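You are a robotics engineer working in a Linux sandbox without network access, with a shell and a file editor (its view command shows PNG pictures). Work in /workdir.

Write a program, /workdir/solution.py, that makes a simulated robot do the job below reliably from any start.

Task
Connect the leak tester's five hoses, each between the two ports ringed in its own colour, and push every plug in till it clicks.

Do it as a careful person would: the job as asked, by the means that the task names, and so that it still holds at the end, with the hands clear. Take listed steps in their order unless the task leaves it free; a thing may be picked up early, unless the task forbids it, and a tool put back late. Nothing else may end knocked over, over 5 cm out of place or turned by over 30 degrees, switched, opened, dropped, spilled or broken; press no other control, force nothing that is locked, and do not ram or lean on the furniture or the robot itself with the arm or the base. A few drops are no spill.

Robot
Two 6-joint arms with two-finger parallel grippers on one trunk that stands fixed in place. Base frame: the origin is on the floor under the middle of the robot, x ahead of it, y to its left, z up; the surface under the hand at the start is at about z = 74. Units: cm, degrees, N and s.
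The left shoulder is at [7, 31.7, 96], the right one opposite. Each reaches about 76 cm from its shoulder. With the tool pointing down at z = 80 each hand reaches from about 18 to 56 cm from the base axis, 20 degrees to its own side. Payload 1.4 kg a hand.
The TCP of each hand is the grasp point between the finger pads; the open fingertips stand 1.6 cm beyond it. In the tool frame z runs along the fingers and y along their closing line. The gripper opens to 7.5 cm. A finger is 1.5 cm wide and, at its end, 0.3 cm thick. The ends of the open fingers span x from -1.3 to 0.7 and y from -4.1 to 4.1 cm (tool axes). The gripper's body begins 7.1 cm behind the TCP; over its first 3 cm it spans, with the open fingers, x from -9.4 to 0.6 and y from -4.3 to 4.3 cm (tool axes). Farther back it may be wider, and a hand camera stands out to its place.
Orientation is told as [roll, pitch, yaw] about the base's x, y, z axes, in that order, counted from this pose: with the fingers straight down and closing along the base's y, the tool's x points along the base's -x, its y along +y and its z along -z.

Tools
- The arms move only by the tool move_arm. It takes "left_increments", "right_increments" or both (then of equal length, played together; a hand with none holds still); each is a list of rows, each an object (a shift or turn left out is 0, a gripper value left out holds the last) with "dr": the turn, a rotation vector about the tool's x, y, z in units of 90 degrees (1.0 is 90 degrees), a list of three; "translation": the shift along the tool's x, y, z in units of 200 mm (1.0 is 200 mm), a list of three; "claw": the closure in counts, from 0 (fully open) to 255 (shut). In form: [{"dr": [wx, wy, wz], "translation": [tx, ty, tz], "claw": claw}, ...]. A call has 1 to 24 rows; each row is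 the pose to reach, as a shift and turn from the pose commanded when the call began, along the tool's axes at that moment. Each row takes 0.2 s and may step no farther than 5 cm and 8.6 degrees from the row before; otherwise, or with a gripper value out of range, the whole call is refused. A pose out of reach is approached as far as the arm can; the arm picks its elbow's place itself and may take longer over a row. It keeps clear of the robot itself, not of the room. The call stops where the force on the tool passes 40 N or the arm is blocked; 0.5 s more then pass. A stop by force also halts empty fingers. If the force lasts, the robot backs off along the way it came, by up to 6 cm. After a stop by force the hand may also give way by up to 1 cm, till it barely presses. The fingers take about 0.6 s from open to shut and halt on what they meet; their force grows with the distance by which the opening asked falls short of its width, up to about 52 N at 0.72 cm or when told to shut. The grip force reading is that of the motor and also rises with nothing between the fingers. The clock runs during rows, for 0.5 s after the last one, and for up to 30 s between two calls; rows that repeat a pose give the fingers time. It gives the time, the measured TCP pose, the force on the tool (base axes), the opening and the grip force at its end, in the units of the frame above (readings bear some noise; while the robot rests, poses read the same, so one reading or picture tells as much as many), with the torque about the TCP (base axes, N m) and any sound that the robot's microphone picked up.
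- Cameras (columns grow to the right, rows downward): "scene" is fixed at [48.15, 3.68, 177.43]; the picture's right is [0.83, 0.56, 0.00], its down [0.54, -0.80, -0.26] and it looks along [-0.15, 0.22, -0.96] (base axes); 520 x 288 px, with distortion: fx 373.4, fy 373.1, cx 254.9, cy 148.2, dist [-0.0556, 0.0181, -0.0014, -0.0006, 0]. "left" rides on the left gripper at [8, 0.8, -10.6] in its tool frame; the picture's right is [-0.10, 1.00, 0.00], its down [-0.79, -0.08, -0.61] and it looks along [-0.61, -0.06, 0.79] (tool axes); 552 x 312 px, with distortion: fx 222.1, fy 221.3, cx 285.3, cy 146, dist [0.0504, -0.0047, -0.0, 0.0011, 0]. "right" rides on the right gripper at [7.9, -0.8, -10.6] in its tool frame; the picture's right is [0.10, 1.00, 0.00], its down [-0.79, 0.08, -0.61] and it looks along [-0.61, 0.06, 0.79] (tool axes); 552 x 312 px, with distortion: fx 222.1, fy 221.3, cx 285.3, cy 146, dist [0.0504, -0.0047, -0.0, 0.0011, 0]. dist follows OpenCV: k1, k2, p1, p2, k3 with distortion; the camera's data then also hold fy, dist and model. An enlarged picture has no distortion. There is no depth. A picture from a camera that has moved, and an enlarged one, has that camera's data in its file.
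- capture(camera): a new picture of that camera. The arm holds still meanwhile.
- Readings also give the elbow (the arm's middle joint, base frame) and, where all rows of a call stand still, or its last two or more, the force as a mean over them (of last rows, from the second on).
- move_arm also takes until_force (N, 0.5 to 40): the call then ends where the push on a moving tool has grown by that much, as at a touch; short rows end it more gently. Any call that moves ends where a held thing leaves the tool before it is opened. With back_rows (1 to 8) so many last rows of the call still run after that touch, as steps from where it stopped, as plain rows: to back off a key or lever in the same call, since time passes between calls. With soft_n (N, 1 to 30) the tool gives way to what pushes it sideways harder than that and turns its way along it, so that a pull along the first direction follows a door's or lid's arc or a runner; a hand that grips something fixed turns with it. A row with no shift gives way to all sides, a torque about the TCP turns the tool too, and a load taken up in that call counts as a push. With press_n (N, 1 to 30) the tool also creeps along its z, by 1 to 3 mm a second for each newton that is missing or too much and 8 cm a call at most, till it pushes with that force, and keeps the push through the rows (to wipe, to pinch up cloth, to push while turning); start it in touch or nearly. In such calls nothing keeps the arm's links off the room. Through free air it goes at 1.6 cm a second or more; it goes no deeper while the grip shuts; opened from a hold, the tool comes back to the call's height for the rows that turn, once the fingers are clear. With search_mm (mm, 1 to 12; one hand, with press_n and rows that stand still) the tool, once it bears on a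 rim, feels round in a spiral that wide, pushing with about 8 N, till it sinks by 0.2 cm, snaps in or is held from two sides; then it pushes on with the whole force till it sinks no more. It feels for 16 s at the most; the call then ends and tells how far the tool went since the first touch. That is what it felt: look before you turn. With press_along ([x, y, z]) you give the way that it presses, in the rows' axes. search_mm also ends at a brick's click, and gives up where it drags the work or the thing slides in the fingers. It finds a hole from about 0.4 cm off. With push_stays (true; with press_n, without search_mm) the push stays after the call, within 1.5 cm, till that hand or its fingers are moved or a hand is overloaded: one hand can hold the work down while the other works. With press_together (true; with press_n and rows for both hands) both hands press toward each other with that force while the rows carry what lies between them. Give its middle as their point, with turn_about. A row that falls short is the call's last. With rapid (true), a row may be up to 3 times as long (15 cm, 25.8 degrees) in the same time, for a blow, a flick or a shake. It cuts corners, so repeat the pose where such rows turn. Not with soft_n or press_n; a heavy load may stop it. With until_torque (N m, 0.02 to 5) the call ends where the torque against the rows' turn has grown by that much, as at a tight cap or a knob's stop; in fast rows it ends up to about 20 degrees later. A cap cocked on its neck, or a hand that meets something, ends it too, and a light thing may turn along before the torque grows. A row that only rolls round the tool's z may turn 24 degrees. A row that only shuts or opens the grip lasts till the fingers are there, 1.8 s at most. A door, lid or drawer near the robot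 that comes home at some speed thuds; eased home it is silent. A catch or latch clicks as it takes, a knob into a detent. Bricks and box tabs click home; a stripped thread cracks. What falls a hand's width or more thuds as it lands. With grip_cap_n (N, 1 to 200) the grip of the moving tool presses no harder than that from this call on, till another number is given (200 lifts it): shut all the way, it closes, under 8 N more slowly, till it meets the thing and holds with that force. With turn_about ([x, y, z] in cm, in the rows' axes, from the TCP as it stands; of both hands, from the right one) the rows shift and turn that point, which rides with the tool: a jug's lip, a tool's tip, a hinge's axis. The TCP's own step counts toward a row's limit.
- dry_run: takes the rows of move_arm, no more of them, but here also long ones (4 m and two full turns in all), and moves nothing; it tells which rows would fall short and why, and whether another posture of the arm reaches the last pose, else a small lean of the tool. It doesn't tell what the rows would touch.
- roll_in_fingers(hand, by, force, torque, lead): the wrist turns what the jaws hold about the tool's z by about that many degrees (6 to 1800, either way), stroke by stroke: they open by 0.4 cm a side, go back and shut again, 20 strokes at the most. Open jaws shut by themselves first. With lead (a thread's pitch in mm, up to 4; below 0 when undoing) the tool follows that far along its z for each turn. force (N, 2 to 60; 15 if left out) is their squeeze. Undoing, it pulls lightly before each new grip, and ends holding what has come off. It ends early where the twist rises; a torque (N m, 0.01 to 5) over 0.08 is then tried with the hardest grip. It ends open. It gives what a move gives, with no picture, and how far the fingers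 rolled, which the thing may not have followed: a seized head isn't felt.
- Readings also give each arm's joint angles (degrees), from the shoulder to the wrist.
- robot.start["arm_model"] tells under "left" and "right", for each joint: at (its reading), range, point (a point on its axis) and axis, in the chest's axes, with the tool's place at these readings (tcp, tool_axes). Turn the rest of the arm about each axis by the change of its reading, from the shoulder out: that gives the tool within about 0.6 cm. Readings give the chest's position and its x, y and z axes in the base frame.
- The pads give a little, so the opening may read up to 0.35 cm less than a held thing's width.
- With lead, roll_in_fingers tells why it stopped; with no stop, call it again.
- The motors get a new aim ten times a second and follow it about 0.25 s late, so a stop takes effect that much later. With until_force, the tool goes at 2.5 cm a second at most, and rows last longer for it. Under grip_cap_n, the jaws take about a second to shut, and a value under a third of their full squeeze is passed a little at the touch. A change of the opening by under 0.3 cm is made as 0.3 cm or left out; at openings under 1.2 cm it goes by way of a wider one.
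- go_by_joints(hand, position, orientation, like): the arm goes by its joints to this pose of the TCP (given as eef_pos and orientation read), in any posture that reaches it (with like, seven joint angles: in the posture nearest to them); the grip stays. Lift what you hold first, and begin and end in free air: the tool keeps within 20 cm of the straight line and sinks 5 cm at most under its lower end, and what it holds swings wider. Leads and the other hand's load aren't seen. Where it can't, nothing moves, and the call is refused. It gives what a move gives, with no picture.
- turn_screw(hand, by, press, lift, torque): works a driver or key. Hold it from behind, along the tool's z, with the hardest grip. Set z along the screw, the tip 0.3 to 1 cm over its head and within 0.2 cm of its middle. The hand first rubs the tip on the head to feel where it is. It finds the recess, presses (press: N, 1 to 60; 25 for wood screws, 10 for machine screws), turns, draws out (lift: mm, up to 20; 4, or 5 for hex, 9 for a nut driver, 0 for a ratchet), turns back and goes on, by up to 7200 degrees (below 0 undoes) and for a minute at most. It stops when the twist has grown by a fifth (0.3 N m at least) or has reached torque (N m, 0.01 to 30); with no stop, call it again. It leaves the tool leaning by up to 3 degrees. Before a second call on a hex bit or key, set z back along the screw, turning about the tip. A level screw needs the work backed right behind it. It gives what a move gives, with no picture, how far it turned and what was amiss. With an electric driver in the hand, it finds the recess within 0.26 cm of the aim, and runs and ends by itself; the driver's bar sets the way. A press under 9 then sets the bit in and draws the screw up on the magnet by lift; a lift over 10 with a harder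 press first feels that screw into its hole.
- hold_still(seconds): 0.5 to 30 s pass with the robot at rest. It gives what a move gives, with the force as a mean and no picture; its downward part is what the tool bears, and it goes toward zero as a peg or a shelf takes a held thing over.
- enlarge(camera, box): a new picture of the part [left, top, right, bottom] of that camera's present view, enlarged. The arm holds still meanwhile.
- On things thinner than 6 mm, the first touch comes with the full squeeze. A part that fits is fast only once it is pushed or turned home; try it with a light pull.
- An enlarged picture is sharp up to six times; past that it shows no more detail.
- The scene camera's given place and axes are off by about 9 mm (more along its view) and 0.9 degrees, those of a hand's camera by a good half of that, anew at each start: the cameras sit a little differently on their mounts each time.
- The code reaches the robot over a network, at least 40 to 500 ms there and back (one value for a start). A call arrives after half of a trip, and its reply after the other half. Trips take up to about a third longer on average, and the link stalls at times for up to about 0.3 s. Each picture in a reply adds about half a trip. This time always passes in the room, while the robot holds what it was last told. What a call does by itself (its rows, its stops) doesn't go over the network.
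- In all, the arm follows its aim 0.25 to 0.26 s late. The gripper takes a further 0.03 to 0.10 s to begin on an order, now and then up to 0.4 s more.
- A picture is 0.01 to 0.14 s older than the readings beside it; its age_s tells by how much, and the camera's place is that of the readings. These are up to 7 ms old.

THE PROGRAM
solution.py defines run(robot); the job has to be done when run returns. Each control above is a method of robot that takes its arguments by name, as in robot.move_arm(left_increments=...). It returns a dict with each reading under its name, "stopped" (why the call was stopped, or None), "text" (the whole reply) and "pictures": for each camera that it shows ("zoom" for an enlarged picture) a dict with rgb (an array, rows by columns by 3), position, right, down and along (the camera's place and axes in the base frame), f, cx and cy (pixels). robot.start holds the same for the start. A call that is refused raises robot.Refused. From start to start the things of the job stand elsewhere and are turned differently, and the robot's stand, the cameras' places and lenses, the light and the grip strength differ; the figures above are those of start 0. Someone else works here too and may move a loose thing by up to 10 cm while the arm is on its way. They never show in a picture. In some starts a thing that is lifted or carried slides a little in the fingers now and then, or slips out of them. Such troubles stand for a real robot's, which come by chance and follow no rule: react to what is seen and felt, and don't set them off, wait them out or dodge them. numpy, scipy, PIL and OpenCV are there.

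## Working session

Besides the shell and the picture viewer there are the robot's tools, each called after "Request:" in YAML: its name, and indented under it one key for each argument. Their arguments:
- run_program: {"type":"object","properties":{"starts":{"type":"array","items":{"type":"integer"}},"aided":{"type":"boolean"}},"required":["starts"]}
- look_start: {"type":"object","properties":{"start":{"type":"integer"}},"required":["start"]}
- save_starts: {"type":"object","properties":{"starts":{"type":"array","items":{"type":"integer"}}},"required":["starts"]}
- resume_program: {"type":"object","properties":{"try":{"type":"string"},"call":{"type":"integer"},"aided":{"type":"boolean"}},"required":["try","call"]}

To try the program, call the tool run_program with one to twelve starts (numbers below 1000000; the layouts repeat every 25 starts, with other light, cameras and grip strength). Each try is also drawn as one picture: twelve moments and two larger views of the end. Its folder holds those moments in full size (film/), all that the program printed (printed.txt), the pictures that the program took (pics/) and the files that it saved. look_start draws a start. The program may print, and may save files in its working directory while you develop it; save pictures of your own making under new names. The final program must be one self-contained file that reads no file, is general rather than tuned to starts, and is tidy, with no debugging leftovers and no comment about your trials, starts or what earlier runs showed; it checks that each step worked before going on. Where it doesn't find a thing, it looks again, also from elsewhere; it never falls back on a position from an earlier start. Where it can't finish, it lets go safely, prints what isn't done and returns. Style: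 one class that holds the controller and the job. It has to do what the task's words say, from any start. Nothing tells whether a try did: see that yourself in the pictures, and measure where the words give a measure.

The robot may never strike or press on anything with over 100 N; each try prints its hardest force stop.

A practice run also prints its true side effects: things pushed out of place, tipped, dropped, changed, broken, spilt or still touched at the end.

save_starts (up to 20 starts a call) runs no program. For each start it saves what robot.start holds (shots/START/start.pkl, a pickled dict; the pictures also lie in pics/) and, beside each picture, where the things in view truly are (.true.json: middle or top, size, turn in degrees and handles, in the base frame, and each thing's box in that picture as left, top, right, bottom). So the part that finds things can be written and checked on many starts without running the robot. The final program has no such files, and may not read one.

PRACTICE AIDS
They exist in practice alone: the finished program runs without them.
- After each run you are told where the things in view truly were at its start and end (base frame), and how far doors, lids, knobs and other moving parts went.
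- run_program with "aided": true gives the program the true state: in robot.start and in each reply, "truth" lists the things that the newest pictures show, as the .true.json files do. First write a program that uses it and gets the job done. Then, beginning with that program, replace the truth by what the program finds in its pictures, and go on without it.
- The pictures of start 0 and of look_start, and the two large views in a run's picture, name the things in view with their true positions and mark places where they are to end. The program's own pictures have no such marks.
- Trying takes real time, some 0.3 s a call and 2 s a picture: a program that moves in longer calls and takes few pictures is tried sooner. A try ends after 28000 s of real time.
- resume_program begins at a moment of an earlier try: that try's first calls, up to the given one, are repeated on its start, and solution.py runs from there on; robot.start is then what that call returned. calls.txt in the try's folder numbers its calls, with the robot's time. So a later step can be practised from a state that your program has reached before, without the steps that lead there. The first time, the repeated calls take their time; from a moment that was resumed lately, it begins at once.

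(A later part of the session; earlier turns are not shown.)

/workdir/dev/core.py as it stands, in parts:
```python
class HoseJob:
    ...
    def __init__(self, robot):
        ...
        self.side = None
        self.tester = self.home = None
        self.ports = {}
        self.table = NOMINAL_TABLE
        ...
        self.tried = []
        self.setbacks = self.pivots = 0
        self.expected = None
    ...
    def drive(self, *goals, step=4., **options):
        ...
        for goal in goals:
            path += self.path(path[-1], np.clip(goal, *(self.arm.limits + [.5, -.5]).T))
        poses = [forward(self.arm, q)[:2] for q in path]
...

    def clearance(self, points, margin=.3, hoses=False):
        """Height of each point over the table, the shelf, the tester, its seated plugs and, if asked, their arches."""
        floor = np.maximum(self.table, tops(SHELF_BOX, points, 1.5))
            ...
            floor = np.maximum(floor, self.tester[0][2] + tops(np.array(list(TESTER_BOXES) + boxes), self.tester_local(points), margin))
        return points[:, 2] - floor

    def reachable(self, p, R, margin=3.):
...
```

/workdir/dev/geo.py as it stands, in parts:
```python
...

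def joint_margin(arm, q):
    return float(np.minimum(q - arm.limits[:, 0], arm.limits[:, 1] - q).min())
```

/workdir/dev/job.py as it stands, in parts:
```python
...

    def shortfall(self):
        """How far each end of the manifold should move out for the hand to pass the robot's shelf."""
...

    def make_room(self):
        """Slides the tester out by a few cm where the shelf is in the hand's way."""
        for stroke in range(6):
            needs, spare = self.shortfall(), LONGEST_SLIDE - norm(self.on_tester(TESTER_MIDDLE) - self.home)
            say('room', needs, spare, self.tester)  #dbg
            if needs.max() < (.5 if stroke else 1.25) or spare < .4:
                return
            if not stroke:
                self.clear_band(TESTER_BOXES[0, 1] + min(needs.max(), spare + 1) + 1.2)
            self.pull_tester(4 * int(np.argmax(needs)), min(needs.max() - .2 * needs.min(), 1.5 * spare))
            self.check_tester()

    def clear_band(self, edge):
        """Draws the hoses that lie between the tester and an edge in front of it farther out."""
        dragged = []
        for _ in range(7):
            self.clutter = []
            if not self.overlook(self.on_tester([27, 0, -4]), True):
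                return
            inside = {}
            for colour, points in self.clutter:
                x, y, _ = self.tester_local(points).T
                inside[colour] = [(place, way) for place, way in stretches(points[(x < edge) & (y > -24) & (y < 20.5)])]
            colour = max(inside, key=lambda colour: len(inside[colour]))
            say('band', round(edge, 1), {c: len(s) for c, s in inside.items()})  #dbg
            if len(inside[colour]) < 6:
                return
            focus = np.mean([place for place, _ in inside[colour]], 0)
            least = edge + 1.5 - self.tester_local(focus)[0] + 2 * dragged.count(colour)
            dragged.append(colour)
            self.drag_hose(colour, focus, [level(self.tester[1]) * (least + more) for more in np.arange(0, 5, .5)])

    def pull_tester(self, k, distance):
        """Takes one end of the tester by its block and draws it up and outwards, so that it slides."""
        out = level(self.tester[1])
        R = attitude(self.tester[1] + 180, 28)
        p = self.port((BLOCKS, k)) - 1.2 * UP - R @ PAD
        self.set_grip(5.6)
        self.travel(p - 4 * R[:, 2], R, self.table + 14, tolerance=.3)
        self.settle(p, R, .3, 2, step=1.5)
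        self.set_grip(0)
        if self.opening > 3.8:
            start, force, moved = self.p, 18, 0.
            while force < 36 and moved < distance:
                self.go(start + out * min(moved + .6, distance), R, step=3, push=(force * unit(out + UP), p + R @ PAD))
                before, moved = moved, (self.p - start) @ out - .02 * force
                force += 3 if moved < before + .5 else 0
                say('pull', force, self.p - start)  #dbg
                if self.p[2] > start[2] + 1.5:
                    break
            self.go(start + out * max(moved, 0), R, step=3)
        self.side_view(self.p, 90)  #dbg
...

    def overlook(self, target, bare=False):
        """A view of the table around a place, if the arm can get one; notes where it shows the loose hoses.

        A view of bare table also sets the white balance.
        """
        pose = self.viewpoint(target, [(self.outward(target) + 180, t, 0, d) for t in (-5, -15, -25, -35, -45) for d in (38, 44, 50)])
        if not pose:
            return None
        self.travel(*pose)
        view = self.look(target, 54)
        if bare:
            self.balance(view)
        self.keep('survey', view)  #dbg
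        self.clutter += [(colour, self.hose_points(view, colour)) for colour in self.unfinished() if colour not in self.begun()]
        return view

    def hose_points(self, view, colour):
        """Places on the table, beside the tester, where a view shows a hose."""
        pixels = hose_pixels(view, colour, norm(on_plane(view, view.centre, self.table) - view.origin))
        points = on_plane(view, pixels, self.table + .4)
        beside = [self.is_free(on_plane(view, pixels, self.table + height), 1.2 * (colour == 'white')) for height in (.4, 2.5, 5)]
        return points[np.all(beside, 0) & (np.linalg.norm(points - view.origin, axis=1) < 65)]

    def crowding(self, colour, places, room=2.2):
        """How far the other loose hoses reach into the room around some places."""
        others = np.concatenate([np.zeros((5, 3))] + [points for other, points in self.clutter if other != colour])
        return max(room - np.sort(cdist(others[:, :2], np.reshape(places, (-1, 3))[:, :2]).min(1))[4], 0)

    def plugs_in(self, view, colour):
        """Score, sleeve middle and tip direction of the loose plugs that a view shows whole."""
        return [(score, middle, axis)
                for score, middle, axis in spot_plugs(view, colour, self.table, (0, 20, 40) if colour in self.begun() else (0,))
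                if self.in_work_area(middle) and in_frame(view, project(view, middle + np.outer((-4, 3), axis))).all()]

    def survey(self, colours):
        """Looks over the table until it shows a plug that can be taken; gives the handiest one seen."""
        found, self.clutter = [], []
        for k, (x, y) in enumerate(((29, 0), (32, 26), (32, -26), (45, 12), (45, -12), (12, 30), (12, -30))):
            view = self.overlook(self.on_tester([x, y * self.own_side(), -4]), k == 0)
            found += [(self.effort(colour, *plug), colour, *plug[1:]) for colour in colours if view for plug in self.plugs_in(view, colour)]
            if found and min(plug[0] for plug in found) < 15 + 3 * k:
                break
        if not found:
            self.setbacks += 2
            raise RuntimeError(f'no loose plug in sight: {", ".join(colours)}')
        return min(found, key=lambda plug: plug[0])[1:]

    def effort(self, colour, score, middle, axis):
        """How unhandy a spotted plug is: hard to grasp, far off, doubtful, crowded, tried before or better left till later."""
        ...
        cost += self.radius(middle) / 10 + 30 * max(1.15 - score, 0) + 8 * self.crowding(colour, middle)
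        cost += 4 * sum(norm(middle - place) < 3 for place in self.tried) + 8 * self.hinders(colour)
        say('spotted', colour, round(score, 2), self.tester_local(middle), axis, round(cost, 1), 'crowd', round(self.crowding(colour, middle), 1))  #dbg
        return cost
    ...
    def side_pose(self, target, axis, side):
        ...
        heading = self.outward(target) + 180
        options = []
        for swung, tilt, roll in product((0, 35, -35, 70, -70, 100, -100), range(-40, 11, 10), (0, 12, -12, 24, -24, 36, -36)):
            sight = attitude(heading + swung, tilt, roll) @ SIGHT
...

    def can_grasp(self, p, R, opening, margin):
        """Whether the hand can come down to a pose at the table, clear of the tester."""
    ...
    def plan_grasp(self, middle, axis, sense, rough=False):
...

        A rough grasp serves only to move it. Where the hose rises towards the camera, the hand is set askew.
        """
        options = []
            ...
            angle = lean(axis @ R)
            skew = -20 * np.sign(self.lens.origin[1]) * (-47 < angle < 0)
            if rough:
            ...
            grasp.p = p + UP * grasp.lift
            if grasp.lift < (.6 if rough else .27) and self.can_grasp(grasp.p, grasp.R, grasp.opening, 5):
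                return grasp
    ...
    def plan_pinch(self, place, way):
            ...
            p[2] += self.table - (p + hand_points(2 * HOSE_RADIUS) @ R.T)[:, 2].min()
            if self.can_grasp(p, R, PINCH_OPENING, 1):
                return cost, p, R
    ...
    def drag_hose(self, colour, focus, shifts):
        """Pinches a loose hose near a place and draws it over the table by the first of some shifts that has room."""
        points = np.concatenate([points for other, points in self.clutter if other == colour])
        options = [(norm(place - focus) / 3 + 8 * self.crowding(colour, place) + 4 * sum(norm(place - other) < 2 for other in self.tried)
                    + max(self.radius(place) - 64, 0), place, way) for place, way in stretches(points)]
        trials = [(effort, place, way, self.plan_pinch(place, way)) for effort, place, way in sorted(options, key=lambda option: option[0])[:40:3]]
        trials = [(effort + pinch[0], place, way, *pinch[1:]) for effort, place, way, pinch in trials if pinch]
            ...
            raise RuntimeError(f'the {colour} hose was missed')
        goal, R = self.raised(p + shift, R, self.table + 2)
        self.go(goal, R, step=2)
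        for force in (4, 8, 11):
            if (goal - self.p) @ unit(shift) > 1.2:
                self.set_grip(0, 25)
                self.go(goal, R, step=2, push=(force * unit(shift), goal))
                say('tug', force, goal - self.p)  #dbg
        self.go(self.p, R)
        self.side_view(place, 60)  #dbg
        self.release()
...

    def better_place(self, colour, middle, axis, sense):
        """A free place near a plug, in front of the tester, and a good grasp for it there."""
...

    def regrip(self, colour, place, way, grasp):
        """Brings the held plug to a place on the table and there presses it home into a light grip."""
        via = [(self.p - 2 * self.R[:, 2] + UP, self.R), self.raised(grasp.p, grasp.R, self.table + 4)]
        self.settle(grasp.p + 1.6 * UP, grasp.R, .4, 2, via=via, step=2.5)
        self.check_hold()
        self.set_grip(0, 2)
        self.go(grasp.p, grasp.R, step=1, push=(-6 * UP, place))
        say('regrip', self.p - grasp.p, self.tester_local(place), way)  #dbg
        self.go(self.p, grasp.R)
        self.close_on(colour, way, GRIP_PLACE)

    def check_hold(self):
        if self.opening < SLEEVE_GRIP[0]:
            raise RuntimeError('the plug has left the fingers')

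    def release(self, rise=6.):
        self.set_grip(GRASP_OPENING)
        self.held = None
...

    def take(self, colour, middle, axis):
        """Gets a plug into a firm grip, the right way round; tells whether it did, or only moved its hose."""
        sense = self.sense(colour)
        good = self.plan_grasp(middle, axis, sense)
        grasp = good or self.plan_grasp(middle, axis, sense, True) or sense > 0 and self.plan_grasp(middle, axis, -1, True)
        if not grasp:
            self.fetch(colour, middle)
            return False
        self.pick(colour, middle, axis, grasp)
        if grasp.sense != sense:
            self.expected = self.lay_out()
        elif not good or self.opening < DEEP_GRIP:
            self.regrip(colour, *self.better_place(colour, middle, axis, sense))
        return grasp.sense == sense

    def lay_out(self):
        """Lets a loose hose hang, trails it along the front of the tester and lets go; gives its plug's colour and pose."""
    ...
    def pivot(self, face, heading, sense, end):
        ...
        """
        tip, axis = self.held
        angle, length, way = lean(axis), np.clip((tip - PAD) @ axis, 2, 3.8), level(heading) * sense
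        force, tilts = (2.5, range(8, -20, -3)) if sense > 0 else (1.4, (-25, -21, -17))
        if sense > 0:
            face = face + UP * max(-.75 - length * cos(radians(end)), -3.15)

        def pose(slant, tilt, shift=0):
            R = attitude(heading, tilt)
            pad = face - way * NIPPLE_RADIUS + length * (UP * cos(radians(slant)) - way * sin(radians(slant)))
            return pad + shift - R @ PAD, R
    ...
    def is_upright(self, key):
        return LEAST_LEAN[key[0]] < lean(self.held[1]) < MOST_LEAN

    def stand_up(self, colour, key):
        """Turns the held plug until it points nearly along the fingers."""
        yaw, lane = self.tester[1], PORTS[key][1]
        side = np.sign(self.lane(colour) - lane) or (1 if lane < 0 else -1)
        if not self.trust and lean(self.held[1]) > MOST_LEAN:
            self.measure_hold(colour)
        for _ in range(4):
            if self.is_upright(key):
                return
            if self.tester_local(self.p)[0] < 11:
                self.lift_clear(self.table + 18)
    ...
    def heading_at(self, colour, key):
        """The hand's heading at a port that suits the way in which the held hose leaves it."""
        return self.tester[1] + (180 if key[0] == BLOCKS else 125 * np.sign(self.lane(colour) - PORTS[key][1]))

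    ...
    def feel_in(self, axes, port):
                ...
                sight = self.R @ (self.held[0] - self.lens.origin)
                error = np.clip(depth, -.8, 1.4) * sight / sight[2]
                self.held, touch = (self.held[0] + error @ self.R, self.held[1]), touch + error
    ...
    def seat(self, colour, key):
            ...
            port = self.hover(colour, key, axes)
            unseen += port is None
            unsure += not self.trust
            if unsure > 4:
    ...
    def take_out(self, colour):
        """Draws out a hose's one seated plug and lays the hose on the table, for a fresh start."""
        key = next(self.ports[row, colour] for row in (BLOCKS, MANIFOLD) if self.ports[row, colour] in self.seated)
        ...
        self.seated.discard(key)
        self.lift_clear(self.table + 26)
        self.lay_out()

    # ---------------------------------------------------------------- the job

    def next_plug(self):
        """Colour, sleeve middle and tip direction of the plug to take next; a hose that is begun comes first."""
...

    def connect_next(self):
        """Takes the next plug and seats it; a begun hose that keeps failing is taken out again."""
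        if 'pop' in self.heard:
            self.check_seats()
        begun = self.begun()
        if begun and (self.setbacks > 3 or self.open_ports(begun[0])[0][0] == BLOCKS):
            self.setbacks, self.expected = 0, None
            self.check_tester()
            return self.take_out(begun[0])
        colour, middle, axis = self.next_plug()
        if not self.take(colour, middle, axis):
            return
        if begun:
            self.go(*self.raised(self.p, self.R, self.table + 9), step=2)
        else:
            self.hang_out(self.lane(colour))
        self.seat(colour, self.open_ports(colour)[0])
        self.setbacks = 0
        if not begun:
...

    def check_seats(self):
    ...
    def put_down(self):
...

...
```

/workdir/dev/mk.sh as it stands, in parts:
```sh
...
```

```bash
cd /workdir; cat > tmp/t52.py <<'EOF'
exec(open('/workdir/dev/load.py').read())
exec(open('/workdir/dev/core.py').read() + open('/workdir/dev/job.py').read())
say = lambda *a: None
for d in sorted(glob.glob('/workdir/runs/03[47]_start*')):
    s = int(d.split('start')[1])
    for v in each(d.split('/')[-1]):
        if v.tag == 'survey':
            j = HoseJob.__new__(HoseJob); j.tester, j.table = v.tester, v.table
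            out = []
            for c in COLOURS:
                P = j.hose_points(v, c); L = j.tester_local(P) if len(P) else np.zeros((0, 3))
                S = np.array([p for p, _ in stretches(P)]) if len(P) else []
                front = L[(L[:, 1] > -21) & (L[:, 1] < 18)]
                tr = [j.tester_local(np.array(t['centre']))[0] for t in v.truth if t['name'] == c + ' plug']
                out.append('%s %4.1f/%4.1f(%s)' % (c[0], np.sort(front[:, 0])[4] if len(front) > 5 else 0, j.tester_local(S)[:, 0].min() if len(S) else 0, ','.join('%.0f' % x for x in tr)))
            print('L%d' % (s % 25), s, round(v.tester[0][0]), '  '.join(out)); break
EOF
python3 tmp/t52.py 2>&1 | sort -V
```

```text
L0 25 18 r 21.5/18.8(17,25)  y 40.7/40.6(47,40)  g 24.3/23.5(28,16)  b 34.8/35.0(36,36)  w 35.9/33.4(32,40)
L0 50 18 r 21.5/18.7(17,24)  y 41.0/40.8(47,39)  g 24.4/23.4(27,16)  b 34.6/34.9(37,35)  w 35.5/33.4(32,40)
L1 26 28 r 21.4/20.9(17,25)  y 39.5/39.7(44,38)  g 28.1/27.5(30,23)  b 24.3/24.1(22,24)  w 25.5/25.5(31,35)
L2 52 25 r 40.0/40.8(45,42)  y 30.4/32.2(32,43)  g 28.2/29.0(30,37)  b 24.2/24.8(27,26)  w 39.8/26.4(37,49)
L3 53 26 r 29.1/25.6(23,41)  y 30.3/31.4(30,32)  g 27.1/27.9(27,29)  b 22.9/22.5(21,24)  w 24.9/25.0(32,33)
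L5 30 19 r 35.4/35.8(37,38)  y 37.2/34.5(42,30)  g 24.5/24.7(24,22)  b 25.1/25.9(28,25)  w 26.4/26.4(41,28)
L7 32 24 r 27.0/27.2(29,29)  y 27.3/28.4(29,32)  g 23.1/23.8(24,24)  b 32.7/33.5(36,34)  w 33.8/33.9(40,41)
L8 33 33 r 29.0/28.8(30,30)  y 38.0/39.5(39,39)  g 21.7/22.1(24,18)  b 25.8/25.7(27,27)  w 26.5/26.6(44,31)
L9 59 28 r 21.4/25.0(21,37)  y 32.7/33.1(33,33)  g 28.0/28.6(28,29)  b 24.3/24.3(23,26)  w 34.0/34.2(34,34)
L10 35 18 r 29.4/30.3(31,30)  y 29.4/32.2(30,39)  g 34.8/33.7(36,33)  b 24.3/25.1(28,25)  w 37.4/37.0(36,43)
L10 60 18 r 29.4/30.3(31,30)  y 29.5/31.9(30,39)  g 34.9/33.8(36,33)  b 24.3/25.2(28,25)  w 38.2/36.8(36,43)
L11 36 32 r 29.8/30.8(34,32)  y 26.1/25.5(32,20)  g 22.3/22.9(28,17)  b 26.1/27.1(31,28)  w 37.5/38.5(43,40)
L11 61 32 r 29.6/30.6(34,32)  y 25.8/25.4(32,20)  g 22.1/22.7(28,17)  b 25.9/26.9(31,28)  w 37.3/38.3(43,40)
L13 63 24 r 34.8/33.8(34,45)  y 37.9/38.8(40,41)  g  0.0/ 0.0(30,21)  b 24.2/24.8(27,26)  w 25.4/25.4(40,49)
L14 64 33 r 30.5/31.5(31,35)  y 25.3/26.1(25,26)  g 23.2/23.8(23,23)  b 26.1/26.3(27,26)  w 38.2/37.7(37,41)
L16 66 21 r 38.7/39.0(40,41)  y 29.5/30.7(31,36)  g 25.8/25.9(27,26)  b 24.8/25.0(26,26)  w 25.6/25.7(35,38)
L17 42 18 r 34.7/37.8(35,48)  y 30.0/29.9(31,27)  g 35.4/33.7(43,31)  b 27.4/28.2(31,27)  w 33.2/35.0(46,33)
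L18 68 35 r 28.0/27.4(27,28)  y 35.5/35.1(40,34)  g 22.3/22.9(26,18)  b 24.4/24.1(23,25)  w 33.0/33.3(33,33)
L20 45 29 r 30.7/31.6(35,33)  y 31.9/31.9(36,32)  g 26.9/27.0(30,27)  b 23.6/24.0(26,26)  w 23.8/43.7(45,49)
L20 95 29 r 30.7/31.5(33)  y 31.9/31.8(36,32)  g 26.9/27.0(30,27)  b 23.6/24.0(26,26)  w 24.5/24.6(45,49)
L21 46 21 r 28.0/28.2(26,28)  y 37.6/35.7(40,30)  g 26.9/28.6(26,37)  b 27.8/23.4(19,39)  w 31.7/30.9(29,31)
L21 71 21 r 28.0/28.2(26,28)  y 37.3/35.5(40,30)  g 26.9/28.5(26,37)  b 27.7/23.5(19,39)  w 31.7/30.9(29,31)
L22 47 19 r 30.3/28.8(28,35)  y 26.6/26.1(31,25)  g 23.3/23.0(26,19)  b 21.8/20.8(19,24)  w 37.4/37.2(37,39)
L24 49 17 r 25.6/23.7(19,32)  y 38.7/38.4(40,39)  g 23.8/23.0(26,18)  b 25.8/26.2(26,26)  w 34.4/35.8(42,35)
```

```bash
cd /workdir; python3 dev/l.py 037 95:352-362 | cut -c1-190; python3 dev/l.py 037 61:914-921 | cut -c1-190;  python3 dev/l.py 037 61:690-704 | grep -v err | cut -c1-170
```

```text
## 95:352-362
. 354 pad [27.41 -8.86 -4.53] lag [1.9 -1.2 2.8] F [1.6, -2.8, 5.9] op 2.66 right joints allow a turn about the tool's z of: [40.0, 0.0]
. 357 pad [27.5 -8.87 -4.52] lag [2. -1.2 2.8] F [2.6, -4.1, 8.0] op 2.66 right joints allow a turn about the tool's z of: [40.0, 0.0]
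. 360 pad [27.97 -8.95 -4.] lag [2.2 -2.1 5.] F [-13.5, -2.6, 18.7] op 2.66 right joints allow a turn about the tool's z of: [40.0, 0.0]
. 361 pad [27.59 -8.83 -4.39] lag [2.1 -1.8 5.2] F [-22.6, 1.4, 22.4] op 2.62 right joints allow a turn about the tool's z of: [40.0, 0.0]
grasp at [-0.46 -2.8 0.28] dz -0.6935390729730813 shift [0.88 -0.46 0.]
. 362 pad [27.69 -8.74 -4.8] lag [2.2 -1.7 4.8] F [-11.6, -1.2, 15.4] op 0.07 right joints allow a turn about the tool's z of: [40.0, 0.0]
TROUBLE the green plug was missed
## 61:914-921
. 914 pad [28.73 1.76 4.16] lag [-0.3 0. 0.6] F [-1.0, -1.0, 0.3] op 2.65 right joints allow a turn about the tool's z of: [80.0, -160.0]
. 916 pad [28.04 -2.45 3.9] lag [-0.2 0.2 -0.8] F [2.4, -0.3, 0.2] op 2.65 right joints allow a turn about the tool's z of: [160.0, -80.0]
measured white [31.87 -0.82 -3.94] [0.08 -1. -0.]
. 918 pad [30.62 0.09 -0.26] lag [-0.2 -0.1 0.1] F [-1.7, -0.8, -0.4] op 2.65 right joints allow a turn about the tool's z of: [10.0, -30.0]
hover 1.47 [0.9 0.3 0.] cost 6.25 lift 0.26862666623785003
. 920 pad [29.57 -0.12 -4.02] lag [1.9 1.1 4.3] F [2.8, 1.1, 1.5] op 2.64 stopped in row 5 (right hand): the force on the tool passed its limit at 40 N (the readings are 
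TROUBLE the arm stopped: stopped in row 5 (right hand): the force on the tool passed its limit at 40 N (the readings are from after the stop)
## 61:690-704
. 690 pad [22.84 6.84 -1.3] lag [0.2 0. 0.5] F [-0.7, 0.1, 0.1] op 1.27 right joints allow a turn about the tool's z of: [110.0, -130.0]
. 692 pad [22.83 6.89 -1.29] lag [0.2 0.1 0.5] F [-0.1, 0.4, -0.3] op 1.34 right joints allow a turn about the tool's z of: [110.0, -130.0]
. 693 pad [21.29 6.87 -1.18] lag [2. 0.2 0.4] F [4.8, 0.5, -0.7] op 1.34 right joints allow a turn about the tool's z of: [110.0, -130.0]
pivot 1 38 -25 2.5 short -0.1 dz -0.42
. 695 pad [21.64 6.97 -0.61] lag [2.3 0.4 0.8] F [-1.2, -1.1, -1.4] op 1.36 right joints allow a turn about the tool's z of: [110.0, -130.0]
pivot 1 38 -1 2.5 short 0.24 dz 0.13
. 697 pad [21.27 6.91 -0.92] lag [1.9 0.3 0.5] F [-0.6, -0.8, -0.6] op 1.26 right joints allow a turn about the tool's z of: [110.0, -130.0]
. 698 pad [22.7 7.05 7.16] lag [0.3 0.2 -0.] F [1.3, 0.2, 0.6] op 1.26 right joints allow a turn about the tool's z of: [110.0, -130.0]
held red score 0.78 share 0.67 tip [0.49 -0.11 3.47] lean [29.77 0.1]
. 700 pad [6.58 6.95 7.28] lag [-0.1 -0.1 -0.3] F [0.2, 0.4, -0.3] op 1.26 right joints allow a turn about the tool's z of: [100.0, -140.0]
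. 701 pad [7.02 7.32 8.25] lag [-0.5 -0.2 -0.8] F [0.9, 0.5, -0.6] op 1.26 right joints allow a turn about the tool's z of: [100.0, -140.0]
held red score 0.79 share 0.67 tip [0.52 -0.11 3.46] lean [30.46 0.17]
ring [-0.05 0.34 -0.19] h 175
. 704 pad [6.67 7.64 3.85] lag [-0.1 0. 0.1] F [0.0, 0.2, 0.3] op 1.26 right joints allow a turn about the tool's z of: [100.0, -140.0]
```

```bash
cd /workdir; python3 dev/l.py 037 61:705-722 | grep -v err | grep -E '^(push|touch|gauged)' | cut -c1-170; echo; python3 dev/l.py 037 61:855-865 | grep -E '^(push|touch|gauged)'| cut -c1-170; echo; for s in 33; do grep -E '^(push|touch|gauged)' runs/034_start$s/log.txt | grep -B5 -A6 -m2 'push 27.*False' | cut -c1-120; done; grep -E '^push' runs/037_start52/log.txt | head -6; grep calibrated runs/037_start{61,68,95,52,64}/log.txt | cut -c1-150
```

```text
touch 0 [0.03 0.07 -0.05] [-0.05 0. 0.]
push 7 [-0.12 0.28 -0.14] False [-0.4, -0.4, 5.7]
push 14 [-0.32 0.11 -0.32] False [-0.8, 1.8, 13.1]
push 21 [-0.55 0.17 -0.58] False [-1.3, 0.1, 19.2]
gauged 0.2 0.22
touch 1 [0. -0.14 0.15] [0. 0. 0.]
push 7 [-0.14 -0.08 0.06] False [0.0, 0.2, 5.5]
push 14 [-0.34 -0.05 -0.14] False [-0.5, 1.2, 13.7]

touch 0 [-0.21 -0.08 -0.37] [-0.05 0. 0.]
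push 7 [-0.27 -0.18 -0.44] False [1.0, -0.3, 6.2]
push 14 [-0.53 -0.12 -0.93] False [0.5, 0.6, 9.6]
push 21 [-0.78 0.05 -1.64] True [0.8, -0.8, 17.7]

push 21 [-0.12  0.12 -1.34] True [2.3, 0.0, 15.3]
touch 0 [-0.05  0.08 -0.17] [-0.05  0.    0.  ]
push 7 [-0.21  0.06 -0.32] False [0.7, -0.7, 5.6]
push 14 [-0.37  0.05 -0.44] False [-0.3, 0.5, 16.6]
push 21 [-0.79 -0.04 -0.71] False [-0.5, 0.3, 20.9]
push 27 [-1.07 -0.07 -1.14] False [-2.2, -0.7, 26.8]
gauged 0.32 0.01
touch 1 [ 0.11 -0.09  0.03] [-0.05  0.    0.  ]
push 7 [ 0.03 -0.14 -0.05] False [0.2, 0.6, 6.6]
push 14 [-0.13 -0.09 -0.16] False [-1.2, -0.9, 14.0]
touch 2 [-0.16 -0.04 -0.14] [-0.1   0.05  0.  ]
push 7 [-0.27 -0.06 -0.42] False [-0.2, -1.2, 5.8]
--
push 21 [-0.53  0.09 -1.52] True [0.5, 0.8, 17.1]
touch 0 [ 0.17 -0.06 -1.14] [-0.05  0.05  0.  ]
push 7 [ 0.12 -0.21 -1.26] False [-0.6, 0.5, 6.3]
push 14 [ 0.16 -0.13 -1.49] False [1.2, -0.4, 11.0]
push 21 [ 0.1  -0.13 -1.54] False [-0.3, -0.7, 19.3]
push 27 [ 0.08 -0.14 -1.67] False [0.4, -0.4, 26.0]
push 33 [-0.25 -0.07 -1.94] False [-0.3, -0.2, 30.7]
gauged 1.37 -0.8
touch 0 [-0.02  0.03 -0.4 ] [-0.05  0.05  0.  ]
push 7 [-0.06 -0.05 -0.56] False [-0.3, 0.8, 6.0]
push 14 [-0.02  0.03 -0.86] False [-0.8, 0.9, 11.0]
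push 21 [-0.08 -0.13 -1.02] False [0.4, -0.4, 18.3]
push 7 [-0.14 -0.16 -0.39] False [0.7, 0.0, 2.5]
push 14 [-0.39 -0.1  -0.78] False [1.3, 0.6, 5.3]
push 21 [-0.55 -0.14 -1.56] True [1.8, -0.1, 15.2]
push 7 [-0.09 -0.08 -0.5 ] False [0.7, -0.5, 6.2]
push 14 [-0.14 -0.11 -0.66] False [-0.8, -1.3, 11.9]
push 21 [-0.19 -0.1  -1.19] True [0.6, -0.1, 14.4]
runs/037_start61/log.txt:calibrated [-0.    0.47  0.75  3.78 -0.6  -0.91 -0.34  0.09  1.03  0.03  0.05 -0.13] (array([ 32.08, -27.74,  78.65]), np.flo
runs/037_start68/log.txt:calibrated [ 0.    0.1   0.21 -1.16 -0.31  0.04 -0.31  0.06 -0.33 -0.09 -0.01 -0.04] (array([ 34.99, -26.33,  78.62]), np.flo
runs/037_start95/log.txt:calibrated [-0.    0.22  1.05  3.04 -0.78 -1.27 -0.95 -0.26  0.35  0.16 -0.16  0.12] (array([ 28.65, -26.22,  78.69]), np.flo
runs/037_start52/log.txt:calibrated [ 0.    0.3   0.67  1.83 -2.04  2.03 -0.01 -0.13  0.47  0.09  0.23 -0.  ] (array([24.92, 34.91, 78.78]), np.float6
runs/037_start64/log.txt:calibrated [-0.    0.16  0.3  -2.03  2.09 -0.79  0.42 -0.1  -0.29  0.52  0.08  0.14] (array([32.71, 37.39, 78.63]), np.float6
```

```bash
cd /workdir; cp -r dev dev_bak10; cat > tmp/e2.py <<'EOF'
exec(open('/workdir/tmp/sub.py').read())
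# constants
sub('parts.py', "SHELF_ROOM, BASE_ROOM, LONGEST_SLIDE = 23., 12., 4.4", "SHELF_ROOM, BASE_ROOM, EASY_PLACE, LONGEST_SLIDE, EASY_REACH = 23., 12., 24.5, 4.4, 60.5")
sub('parts.py', "LEAST_LEAN, MOST_LEAN = {MANIFOLD: -5., BLOCKS: -12.}, 37.", "UPRIGHT_LEANS = {MANIFOLD: (-5., 45.), BLOCKS: (-12., 37.)}")
# elbow limit
sub('geo.py', '''def joint_margin(arm, q):''', '''def within_limits(arm, q):
    """The nearest joint angles that the arm allows; at full stretch the tool keeps its attitude."""
    lowest, highest = (arm.limits + [.5, -.5]).T
    return np.clip(q + max(lowest[2] - q[2], 0) * np.array([0, -.5, 1, -.5, 0, 0]), lowest, highest)


def joint_margin(arm, q):''')
sub('core.py', "np.clip(goal, *(self.arm.limits + [.5, -.5]).T))", "within_limits(self.arm, goal))")
sub('core.py', "        self.tester = self.home = None\n", "        self.tester = self.home = self.wall = None\n        self.arranged = False\n")
sub('core.py', "self.setbacks = self.pivots = 0", "self.setbacks = self.pivots = self.restarts = 0")
sub('core.py', '''        return points[:, 2] - floor
''', '''        if self.wall:
            floor[(points - self.wall[0]) @ self.wall[1] > -.8] = np.inf
        return points[:, 2] - floor
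''')
sub('core.py', '''"""Height of each point over the table, the shelf, the tester, its seated plugs and, if asked, their arches."""''',
    '''"""Height of each point over the table, the wall, the shelf, the tester, its seated plugs and, if asked, their arches."""''')
sub('core.py', '''    def clearance(self''', '''    def hose_side(self, colour):
        """The side of a hose's manifold port that its block stands on: 1 or -1."""
        lane = PORTS[self.ports[MANIFOLD, colour]][1]
        return np.sign(self.lane(colour) - lane) or (1 if lane < 0 else -1)

    def clearance(self''')
sub('plug.py', '''        mask[cv2.dilate(cv2.erode(mask, disc(1.4 * scale)), disc(2.2 * scale)) > 0] = 0
''', '''        mask[cv2.dilate(cv2.erode(mask, disc(1.4 * scale)), disc(2.2 * scale)) > 0] = 0
        mask[cv2.dilate(likeness(view, 'blue')[::2, ::2], disc(2)) > .3] = 0
''')
func('job.py', 'shortfall', '''
    def wished_place(self):
        """How far ahead of the robot the manifold should stand: clear of the shelf, yet within easy reach."""
        start = self.home[0] - TESTER_MIDDLE[0]
        return max(EASY_PLACE, start - LONGEST_SLIDE) if start > EASY_PLACE + 3 else min(SHELF_ROOM, start + LONGEST_SLIDE)

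    def shortfall(self):
        """The way that the tester should slide (1 is away from the robot), and how far each end should go."""
        wished, ports = self.wished_place(), [self.port((MANIFOLD, k)) for k in range(5)]
        way = -1 if wished > SHELF_ROOM else 1
        needs = [max(way * (wished - x), 0) * (way < 0 or abs(y) < SHELF_BOX[0, 3] + 4) for x, y, _ in ports]
        return way, np.array([max(needs[:2]), max(needs[3:])])
''')
func('job.py', 'make_room', '''
    def make_room(self):
        """Slides the tester by a few cm where the shelf is in the hand's way or the work lies too far out."""
        for stroke in range(7):
            way, needs = self.shortfall()
            if way > 0 and not stroke and needs.max() > 1.25:
                self.free_hoses()
                self.clear_band(self.wished_place() + TESTER_BOXES[0, 1] + 1.6)
                way, needs = self.shortfall()
            ahead, aside, _ = self.on_tester(TESTER_MIDDLE) - self.home
            spare = np.sqrt(max(LONGEST_SLIDE ** 2 - aside ** 2, 0)) - way * ahead
            say('room', needs, spare, self.tester)  #dbg
            if needs.max() < (.5 if stroke else 1.25) or spare < .4:
                return
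            self.pull_tester(4 * int(np.argmax(needs)), way * min(needs.max() - .2 * needs.min(), 1.5 * spare, 5.5))
            self.check_tester()

    def free_hoses(self):
        """Slides an end of the tester back off a hose that runs under its front edge."""
        for _ in range(2):
            self.scan_front()
            x, y, _ = self.tester_local(self.hose_places(COLOURS)).T
            under = y[(x < TESTER_BOXES[0, 1] + 1.25) & (y > TESTER_BOXES[0, 2] + 1) & (y < TESTER_BOXES[0, 3])]
            say('under', len(under))  #dbg
            if len(under) < 5:
                return
            self.pull_tester(4 * int(under.mean() > 0), -3.5)
            self.check_tester()
''')
func('job.py', 'clear_band', '''
    def clear_band(self, edge):
        """Draws the hoses that lie between the tester and an edge in front of it farther out."""
        dragged = []
        for _ in range(7):
            self.scan_front()
            inside = {}
            for colour in COLOURS:
                points = self.hose_places([colour])
                inside[colour] = [place for place, _ in stretches(points[(points[:, 0] < edge) & (np.abs(self.tester_local(points)[:, 1] + 1.8) < 22.3)])]
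            colour = max(inside, key=lambda colour: len(inside[colour]) * (dragged.count(colour) < 3))
            say('band', round(edge, 1), {c: len(s) for c, s in inside.items() if s})  #dbg
            if len(inside[colour]) < 6 or dragged.count(colour) > 2:
                return
            focus = np.mean(inside[colour], 0)
            least = edge + 1.5 - focus[0] + 2 * dragged.count(colour)
            dragged.append(colour)
            self.drag_hose(colour, focus, [level(0) * (least + more) for more in np.arange(0, 4, .5)])

    def gather(self):
        """Draws nearer each hose that lies so far out that a nudge could roll it beyond reach."""
        for _ in range(3):
            view = self.scan_front()
            nearest = [min(((self.radius(place), colour, list(place)) for place, _ in stretches(points)), default=[0]) for colour, points in self.clutter]
            strays = [hose for hose in nearest if hose[0] > EASY_REACH]
            say('strays', [(round(hose[0]), hose[1]) for hose in strays])  #dbg
            if not strays:
                return
            _, colour, place = min(strays)
            self.fetch(colour, min((middle for _, middle, _ in self.plugs_in(view, colour)), key=self.radius, default=np.array(place)))
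''')
sub('job.py', '''        """Takes one end of the tester by its block and draws it up and outwards, so that it slides."""
        out = level(self.tester[1])
        R = attitude(self.tester[1] + 180, 28)
''', '''        """Takes one end of the tester by its block and draws it up and outwards (or, below 0, inwards), so that it slides."""
        out, distance = level(self.tester[1]) * np.sign(distance), abs(distance)
        R = attitude(self.tester[1] + 180, 28 if self.radius(self.port((BLOCKS, k))) < 30 else 8)
''')
func('job.py', 'overlook', '''
    def overlook(self, target, bare=False):
        """A view of the table around a place, if the arm can get one; notes where it shows the loose hoses.

        A view of bare table also sets the white balance.
        """
        pose = self.viewpoint(target, [(self.outward(target) + 180, t, 0, d) for t in (-5, -15, -25, -35, -45) for d in (38, 44, 50)])
        if not pose:
            return None
        self.travel(*pose)
        view = self.look(target, 54)
        if bare:
            self.balance(view)
            self.wall = self.wall or self.find_wall(view)
        self.keep('survey', view)  #dbg
        self.clutter += [(colour, self.hose_points(view, colour)) for colour in self.unfinished() if colour not in self.begun()]
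        return view

    def scan_front(self):
        """A fresh view of the table in front of the tester."""
        self.clutter = []
        return self.overlook(self.on_tester([29, 0, -4]), True)

    def find_wall(self, view):
        """A place at the foot of the white wall behind the table and the direction into it, if a view shows it."""
        white, walls = likeness(view, 'white'), []
        for heading in (-6, -3, 0, 3, 6):
            places = np.r_[self.home[:2], self.table] + np.outer(np.arange(36, 60, .5), level(heading))
            pixels = project(view, places[:, None] + np.outer(np.arange(-24, 25), level(heading + 90)))
            seen = in_frame(view, pixels)
            steps = np.convolve((sample(white, pixels) * seen).sum(1) / np.maximum(seen.sum(1), 10), [1, 1, 1, -1, -1, -1], 'valid') / 3
            walls.append((steps.max(), places[np.argmax(steps) + 3], level(heading)))
        step, *wall = max(walls, key=lambda wall: wall[0])
        say('wall', round(float(step), 2), wall[0][0].round(1), round(bearing(wall[1])))  #dbg
        return wall if step > .25 else None
''')
func('job.py', 'crowding', '''
    def hose_places(self, colours):
        """The places where the loose hoses of some colours were last seen."""
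        return np.concatenate([np.zeros((0, 3))] + [points for colour, points in self.clutter if colour in colours])

    def crowding(self, colour, places, room=2.2):
        """How far the other loose hoses reach into the room around some places."""
        others = np.r_[np.zeros((5, 3)), self.hose_places(set(COLOURS) - {colour})]
        return max(room - np.sort(cdist(others[:, :2], np.reshape(places, (-1, 3))[:, :2]).min(1))[4], 0)

    def kink(self, colour, middle, axis):
        """How far a loose hose turns aside just behind its plug."""
        gaps = cdist(middle - np.outer((3.5, 4.5, 5.5), axis), self.hose_places([colour]))
        return np.clip(gaps.min(1).max() - 1, 0, 2) if gaps.size else 0
''')
func('job.py', 'survey', '''
    def survey(self, colours):
        """Looks over the table until it shows a plug that can be taken; gives the handiest one seen, or None."""
        found = []
        for k, (x, y) in enumerate(((29, 0), (32, 26), (32, -26), (45, 12), (45, -12), (12, 30), (12, -30))):
            view = self.overlook(self.on_tester([x, y * self.own_side(), -4])) if k else self.scan_front()
            found += [(self.effort(colour, *plug), colour, *plug[1:]) for colour in colours if view for plug in self.plugs_in(view, colour)]
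            if found and min(plug[0] for plug in found) < 15 + 3 * k:
                break
        return min(found, key=lambda plug: plug[0])[1:] if found else None

    def tries_at(self, place):
        return sum(norm(place - other) < 3 for other in self.tried)
''')
sub('job.py', "cost += 4 * sum(norm(middle - place) < 3 for place in self.tried) + 8 * self.hinders(colour)",
    "cost += 4 * self.tries_at(middle) + 8 * self.hinders(colour) + 6 * self.kink(colour, middle, axis)")
sub('job.py', "'crowd', round(self.crowding(colour, middle), 1))", "'crowd', round(self.crowding(colour, middle), 1), 'kink', round(self.kink(colour, middle, axis), 1))")
sub('job.py', "4 * sum(norm(place - other) < 2 for other in self.tried)", "2 * self.tries_at(place)")
sub('job.py', '''        points = np.concatenate([points for other, points in self.clutter if other == colour])
''', '')
sub('job.py', "place, way) for place, way in stretches(points)]\n        trials", "place, way) for place, way in stretches(self.hose_places([colour]))]\n        trials")
sub('job.py', '''        goal, R = self.raised(p + shift, R, self.table + 2)
        self.go(goal, R, step=2)
        for force in (4, 8, 11):
            if (goal - self.p) @ unit(shift) > 1.2:
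                self.set_grip(0, 25)
                self.go(goal, R, step=2, push=(force * unit(shift), goal))
                say('tug', force, goal - self.p)  #dbg
        self.go(self.p, R)
''', '''        goal, R = self.raised(p + shift, R, self.table + 2)
        self.go(goal, R, step=2)
        say('dragged', goal - self.p)  #dbg
        self.go(self.p, R)
''')
func('job.py', 'can_grasp', '''
    def can_grasp(self, p, R, opening, leeway):
        """Whether the hand can come down to a pose at the table, clear of other things, with some leeway in its reach."""
        points = p + hand_points(opening) @ R.T
        return (self.reachable(p, R, 1 + 5 * leeway) and self.reachable(p + leeway * level(self.outward(p)), R, 0)
                and self.reachable(p - 4 * R[:, 2], R, 0)
                and (self.clearance(points, .5) > np.minimum(points[:, 2] - self.table, .4) - .01).all())
''')
sub('job.py', "grasp.opening, 5):", "grasp.opening, .8):")
sub('job.py', "PINCH_OPENING, 1):", "PINCH_OPENING, 0):")
sub('job.py', '''        options = []
        for tilt, roll in product(range(-35, 26, 5), range(-35, 36, 5)''', '''        options, side = [], self.hose_side(self.begun()[0]) if self.begun() else np.sign(self.lens.origin[1])
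        for tilt, roll in product(range(-35, 26, 5), range(-35, 36, 5)''')
sub('job.py', "skew = -20 * np.sign(self.lens.origin[1]) * (-47 < angle < 0)", "skew = -20 * side * (-47 < angle < 0)")
sub('job.py', '''Where the hose rises towards the camera, the hand is set askew.
''', '''Where the hose rises towards the camera, the hand is set askew,
        to the side that it will turn to later.
''')
func('job.py', 'better_place', '''
    def better_place(self, colour, middle, axis):
        """A free place near a plug, in front of the tester, and a good grasp for it there."""
        options = []
        for x, y, heading in product((26, 28, 31), range(-30, 31, 3), (-110, -90, -70, 70, 90, 110)):
            place, way = self.on_tester([x, y, SLEEVE_RADIUS - PORT_HEIGHT]), level(self.tester[1] + heading)
            effort = norm(place - middle) / 4 + abs(swing(UP, axis, way)) / 15 + max(-(place - middle) @ way, 0) / 3
            effort += 6 * self.crowding(colour, place + np.outer((-2, 0, 2), way))
            options.append((effort + max(self.radius(place) - 50, 0), place, way))
        trials = [(effort, place, way, self.plan_grasp(place, way, 1))
                  for effort, place, way in sorted(options, key=lambda option: option[0])[:24]]
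        trials = [trial for trial in trials if trial[3]]
        if not trials:
            raise RuntimeError(f'there is no better place for the {colour} plug')
        return min(trials, key=lambda trial: trial[0] + trial[3].cost)[1:]
''')
func('job.py', 'regrip', '''
    def regrip(self, colour, place, way, grasp):
        """Brings the held plug to a place on the table and there presses it home into a light grip, or else lets it lie."""
        via = [(self.p - 2 * self.R[:, 2] + UP, self.R), self.raised(grasp.p, grasp.R, self.table + 4)]
        self.settle(grasp.p + 1.6 * UP, grasp.R, .4, 2, via=via, step=2.5)
        self.check_hold()
        self.set_grip(0, 2)
        self.go(grasp.p, grasp.R, step=1, push=(-6 * UP, place))
        say('regrip', self.p - grasp.p, self.tester_local(place), way)  #dbg
        sunk = self.p[2] < grasp.p[2] - .15
        self.go(self.p, grasp.R)
        if sunk:
            self.close_on(colour, way, GRIP_PLACE)
        else:
            self.release()
            self.expected = colour, place, way
''')
func('job.py', 'take', '''
    def take(self, colour, middle, axis):
        """Gets a plug into a firm grip, the right way round, or else moves it to where that will be easier."""
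        sense = self.sense(colour)
        good = self.plan_grasp(middle, axis, sense)
        grasp = good or self.plan_grasp(middle, axis, sense, True) or sense > 0 and self.plan_grasp(middle, axis, -1, True)
        if not grasp or (sense > 0 and self.tries_at(middle) > 1):
            return self.fetch(colour, middle)
        self.pick(colour, middle, axis, grasp)
        if grasp.sense != sense:
            self.expected = self.lay_out()
        elif not good or self.opening < DEEP_GRIP:
            if sense < 0:
                raise RuntimeError(f'the {colour} plug has to be taken anew')
            self.regrip(colour, *self.better_place(colour, middle, axis))
''')
sub('job.py', '''        self.set_grip(0, 2)
        for tilt, via in''', '''        self.set_grip(0, 2)
        for tilt, via in''')
sub('job.py', '''        self.set_grip(0)
        if sense > 0:
            self.assume(end - last, off_pad=.3)
        else:
            self.assume(-last - 14, off_pad=-.15)
        self.go(*self.raised(*pose(end, last, -way), face[2] + 10), via=[pose(end, last, .5 * UP - way)], step=3)
        self.check_hold()
''', '''        self.set_grip(0)
        missed = sense < 0 and short < -.7
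        if sense > 0:
            self.assume(end - last, off_pad=.3)
        elif not missed:
            self.assume(-last - 14, off_pad=-.15)
        self.go(*self.raised(*pose(end, last, -way), face[2] + 10), via=[pose(end, last, .5 * UP - way)], step=3)
        self.check_hold()
        if missed:
            raise RuntimeError(f'the tip of the {self.colour} plug passed over the chamber')
''')
sub('job.py', "return LEAST_LEAN[key[0]] < lean(self.held[1]) < MOST_LEAN", "least, most = UPRIGHT_LEANS[key[0]]\n        return least < lean(self.held[1]) < most")
sub('job.py', '''        yaw, lane = self.tester[1], PORTS[key][1]
        side = np.sign(self.lane(colour) - lane) or (1 if lane < 0 else -1)
        if not self.trust and lean(self.held[1]) > MOST_LEAN:
            self.measure_hold(colour)
        for _ in range(4):
            if self.is_upright(key):
                return
''', '''        yaw, lane, side = self.tester[1], PORTS[key][1], self.hose_side(colour)
        if not self.trust and lean(self.held[1]) > 45:
            self.measure_hold(colour)
        for _ in range(3):
            if self.is_upright(key) or (self.begun() and lean(self.held[1]) > 15):
                break
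''')
sub('job.py', "125 * np.sign(self.lane(colour) - PORTS[key][1]))", "125 * self.hose_side(colour))")
sub('job.py', "error = np.clip(depth, -.8, 1.4) * sight / sight[2]", "error = np.clip(depth, -.8, 1.4) * np.r_[sight[:2] / min(sight[2], -norm(sight[:2])), 1]")
sub('job.py', '''            unseen += port is None
''', '''            if 'pop' in self.heard:
                raise RuntimeError('a plug has been pulled out')
            unseen += port is None
''')
sub('job.py', '''"""Draws out a hose's one seated plug and lays the hose on the table, for a fresh start."""''', '''"""Draws out a hose's one seated plug for a fresh start; every other time it also lays the hose on the table."""''')
sub('job.py', '''        self.lift_clear(self.table + 26)
        self.lay_out()
''', '''        self.lift_clear(self.table + 26)
        self.restarts += 1
        if self.restarts % 2 == 0:
            self.lay_out()
''')
func('job.py', 'next_plug', '''
    def take_next(self):
        """Finds the plug to take next and takes it; a hose that is begun comes first."""
        expected, self.expected = self.expected, None
        plug = expected and self.measure_plug(*expected)
        if plug:
            return self.take(expected[0], *plug)
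        self.check_tester()
        colours = self.begun() or self.unfinished()
        plug = self.survey(colours)
        if plug:
            return self.take(*self.look_closely(*plug))
        hoses = [(self.radius(place) + 4 * self.tries_at(place), colour, list(place)) for colour in colours for place, _ in stretches(self.hose_places([colour]))]
        if not hoses:
            self.setbacks += 2
            raise RuntimeError(f'no loose plug in sight: {", ".join(colours)}')
        self.fetch(min(hoses)[1], np.array(min(hoses)[2]))
''')
func('job.py', 'connect_next', '''
    def connect_next(self):
        """Takes the next plug and seats it; a begun hose that keeps failing is taken out again."""
        if 'pop' in self.heard:
            self.check_seats()
        begun = self.begun()
        if begun and (self.setbacks > 4 or self.open_ports(begun[0])[0][0] == BLOCKS):
            self.setbacks, self.expected = 0, None
            self.check_tester()
            self.take_out(begun[0])
        else:
            self.take_next()
        if not self.held:
            return
        colour = self.colour
        if colour in self.begun():
            self.go(*self.raised(self.p, self.R, self.table + 9), step=2)
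        else:
            self.hang_out(self.lane(colour))
        self.seat(colour, self.open_ports(colour)[0])
        self.setbacks = 0
        if colour in self.begun():
            self.expected = colour, self.on_tester([30, self.lane(colour), -2.7]), unit(level(self.tester[1]) - .8 * UP)
''')
sub('job.py', '''            colour = self.begun()[0]
            for x, tilt in product((31, 29, 27), (-30, -15)):
                place = self.on_tester([x, self.lane(colour), 3.6 - PORT_HEIGHT])
                R = attitude(self.tester[1] + 180, tilt)
                if self.reachable(place - R @ PAD, R):
                    break
            self.travel(place - R @ PAD, R, self.table + 14)
            self.expected = colour, place - 1.5 * UP, unit(level(self.tester[1]) - UP)
''', '''            tip, axis = self.held
            for x, less in product((33, 31, 29), (0, 10, 20)):
                place = self.on_tester([x, self.lane(self.colour), 1.2 - PORT_HEIGHT])
                R = attitude(self.tester[1] + 180, max(min(-60 - lean(axis), 0) - less, -30))
                if self.reachable(place - R @ tip, R):
                    break
            self.travel(place - R @ tip, R, self.table + 11, step=3, tolerance=1)
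            self.expected = self.colour, place - SLEEVE_MIDDLE * R @ axis, unit(level(self.tester[1]) - .7 * UP)
''')
sub('job.py', "if self.held and not self.begun():", "if self.held and self.colour not in self.begun():")
sub('job.py', '''        if not self.seated:
            self.make_room()
''', '''        if not self.arranged and self.setbacks < 5:
            self.make_room()
            self.gather()
            self.arranged, self.setbacks = True, 0
''')
sub('job.py', "        self.mark()  #dbg\n", "        self.arranged = True\n        self.mark()  #dbg\n")
sub('job.py', "            self.arranged, self.setbacks = True, 0\n", "")
EOF
python3 tmp/e2.py && sh dev/mk.sh x5.py && python3 dev/lint.py; grep -n "MOST_LEAN\|LEAST_LEAN" solution.py; sed -i 's/j.tester, j.table = v.tester, v.table/j.tester, j.table = v.tester, v.table; j.home = j.on_tester(TESTER_MIDDLE); w = j.find_wall(v)/; s/, round(v.tester\[0\]\[0\]), /, round(v.tester[0][0]), w and w[0][0].round(1), /' tmp/t52.py; python3 tmp/t52.py 2>&1 | sort -V | awk '{print $1,$2,$3,$4,$(NF-1),$NF}' | tr '\n' ';'
```

```text
undefined attrs {'seen', 'side_view', 'keep', 'mark', 'trace'} unused methods {'__init__', 'work'}
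unused globals {'time', 'run'}
L0 25 18 73.6 w 38.7/33.4(32,40);L0 50 18 73.1 w 37.6/33.2(32,40);L1 26 28 83.7 w 34.8/33.4(31,35);L2 52 25 82.2 w 39.8/37.2(37,49);L3 53 26 78.7 w 33.3/33.7(32,33);L5 30 19 73.3 w 28.5/29.9(41,28);L7 32 24 77.2 w 39.2/39.3(40,41);L8 33 33 87.1 w 29.9/32.3(44,31);L9 59 28 82.8 w 34.0/34.2(34,34);L10 35 18 73.1 w 37.4/37.0(36,43);L10 60 18 73.6 w 38.2/36.8(36,43);L11 36 32 86.0 w 37.5/38.5(43,40);L11 61 32 85.4 w 37.3/38.3(43,40);L13 63 24 80.9 w 39.3/39.4(40,49);L14 64 33 88.1 w 38.2/37.7(37,41);L16 66 21 77.0 w 35.4/35.1(35,38);L17 42 18 73.5 w 33.2/35.0(46,33);L18 68 35 88.7 w 33.0/33.3(33,33);L20 45 29 85.5 w 44.1/43.7(45,49);L20 95 29 85.4 w 43.9/44.2(45,49);L21 46 21 74.3 w 31.7/30.9(29,31);L21 71 21 76.4 w 31.7/31.0(29,31);L22 47 19 73.1 w 37.4/37.2(37,39);L24 49 17 72.5 w 34.4/35.8(42,35);
```

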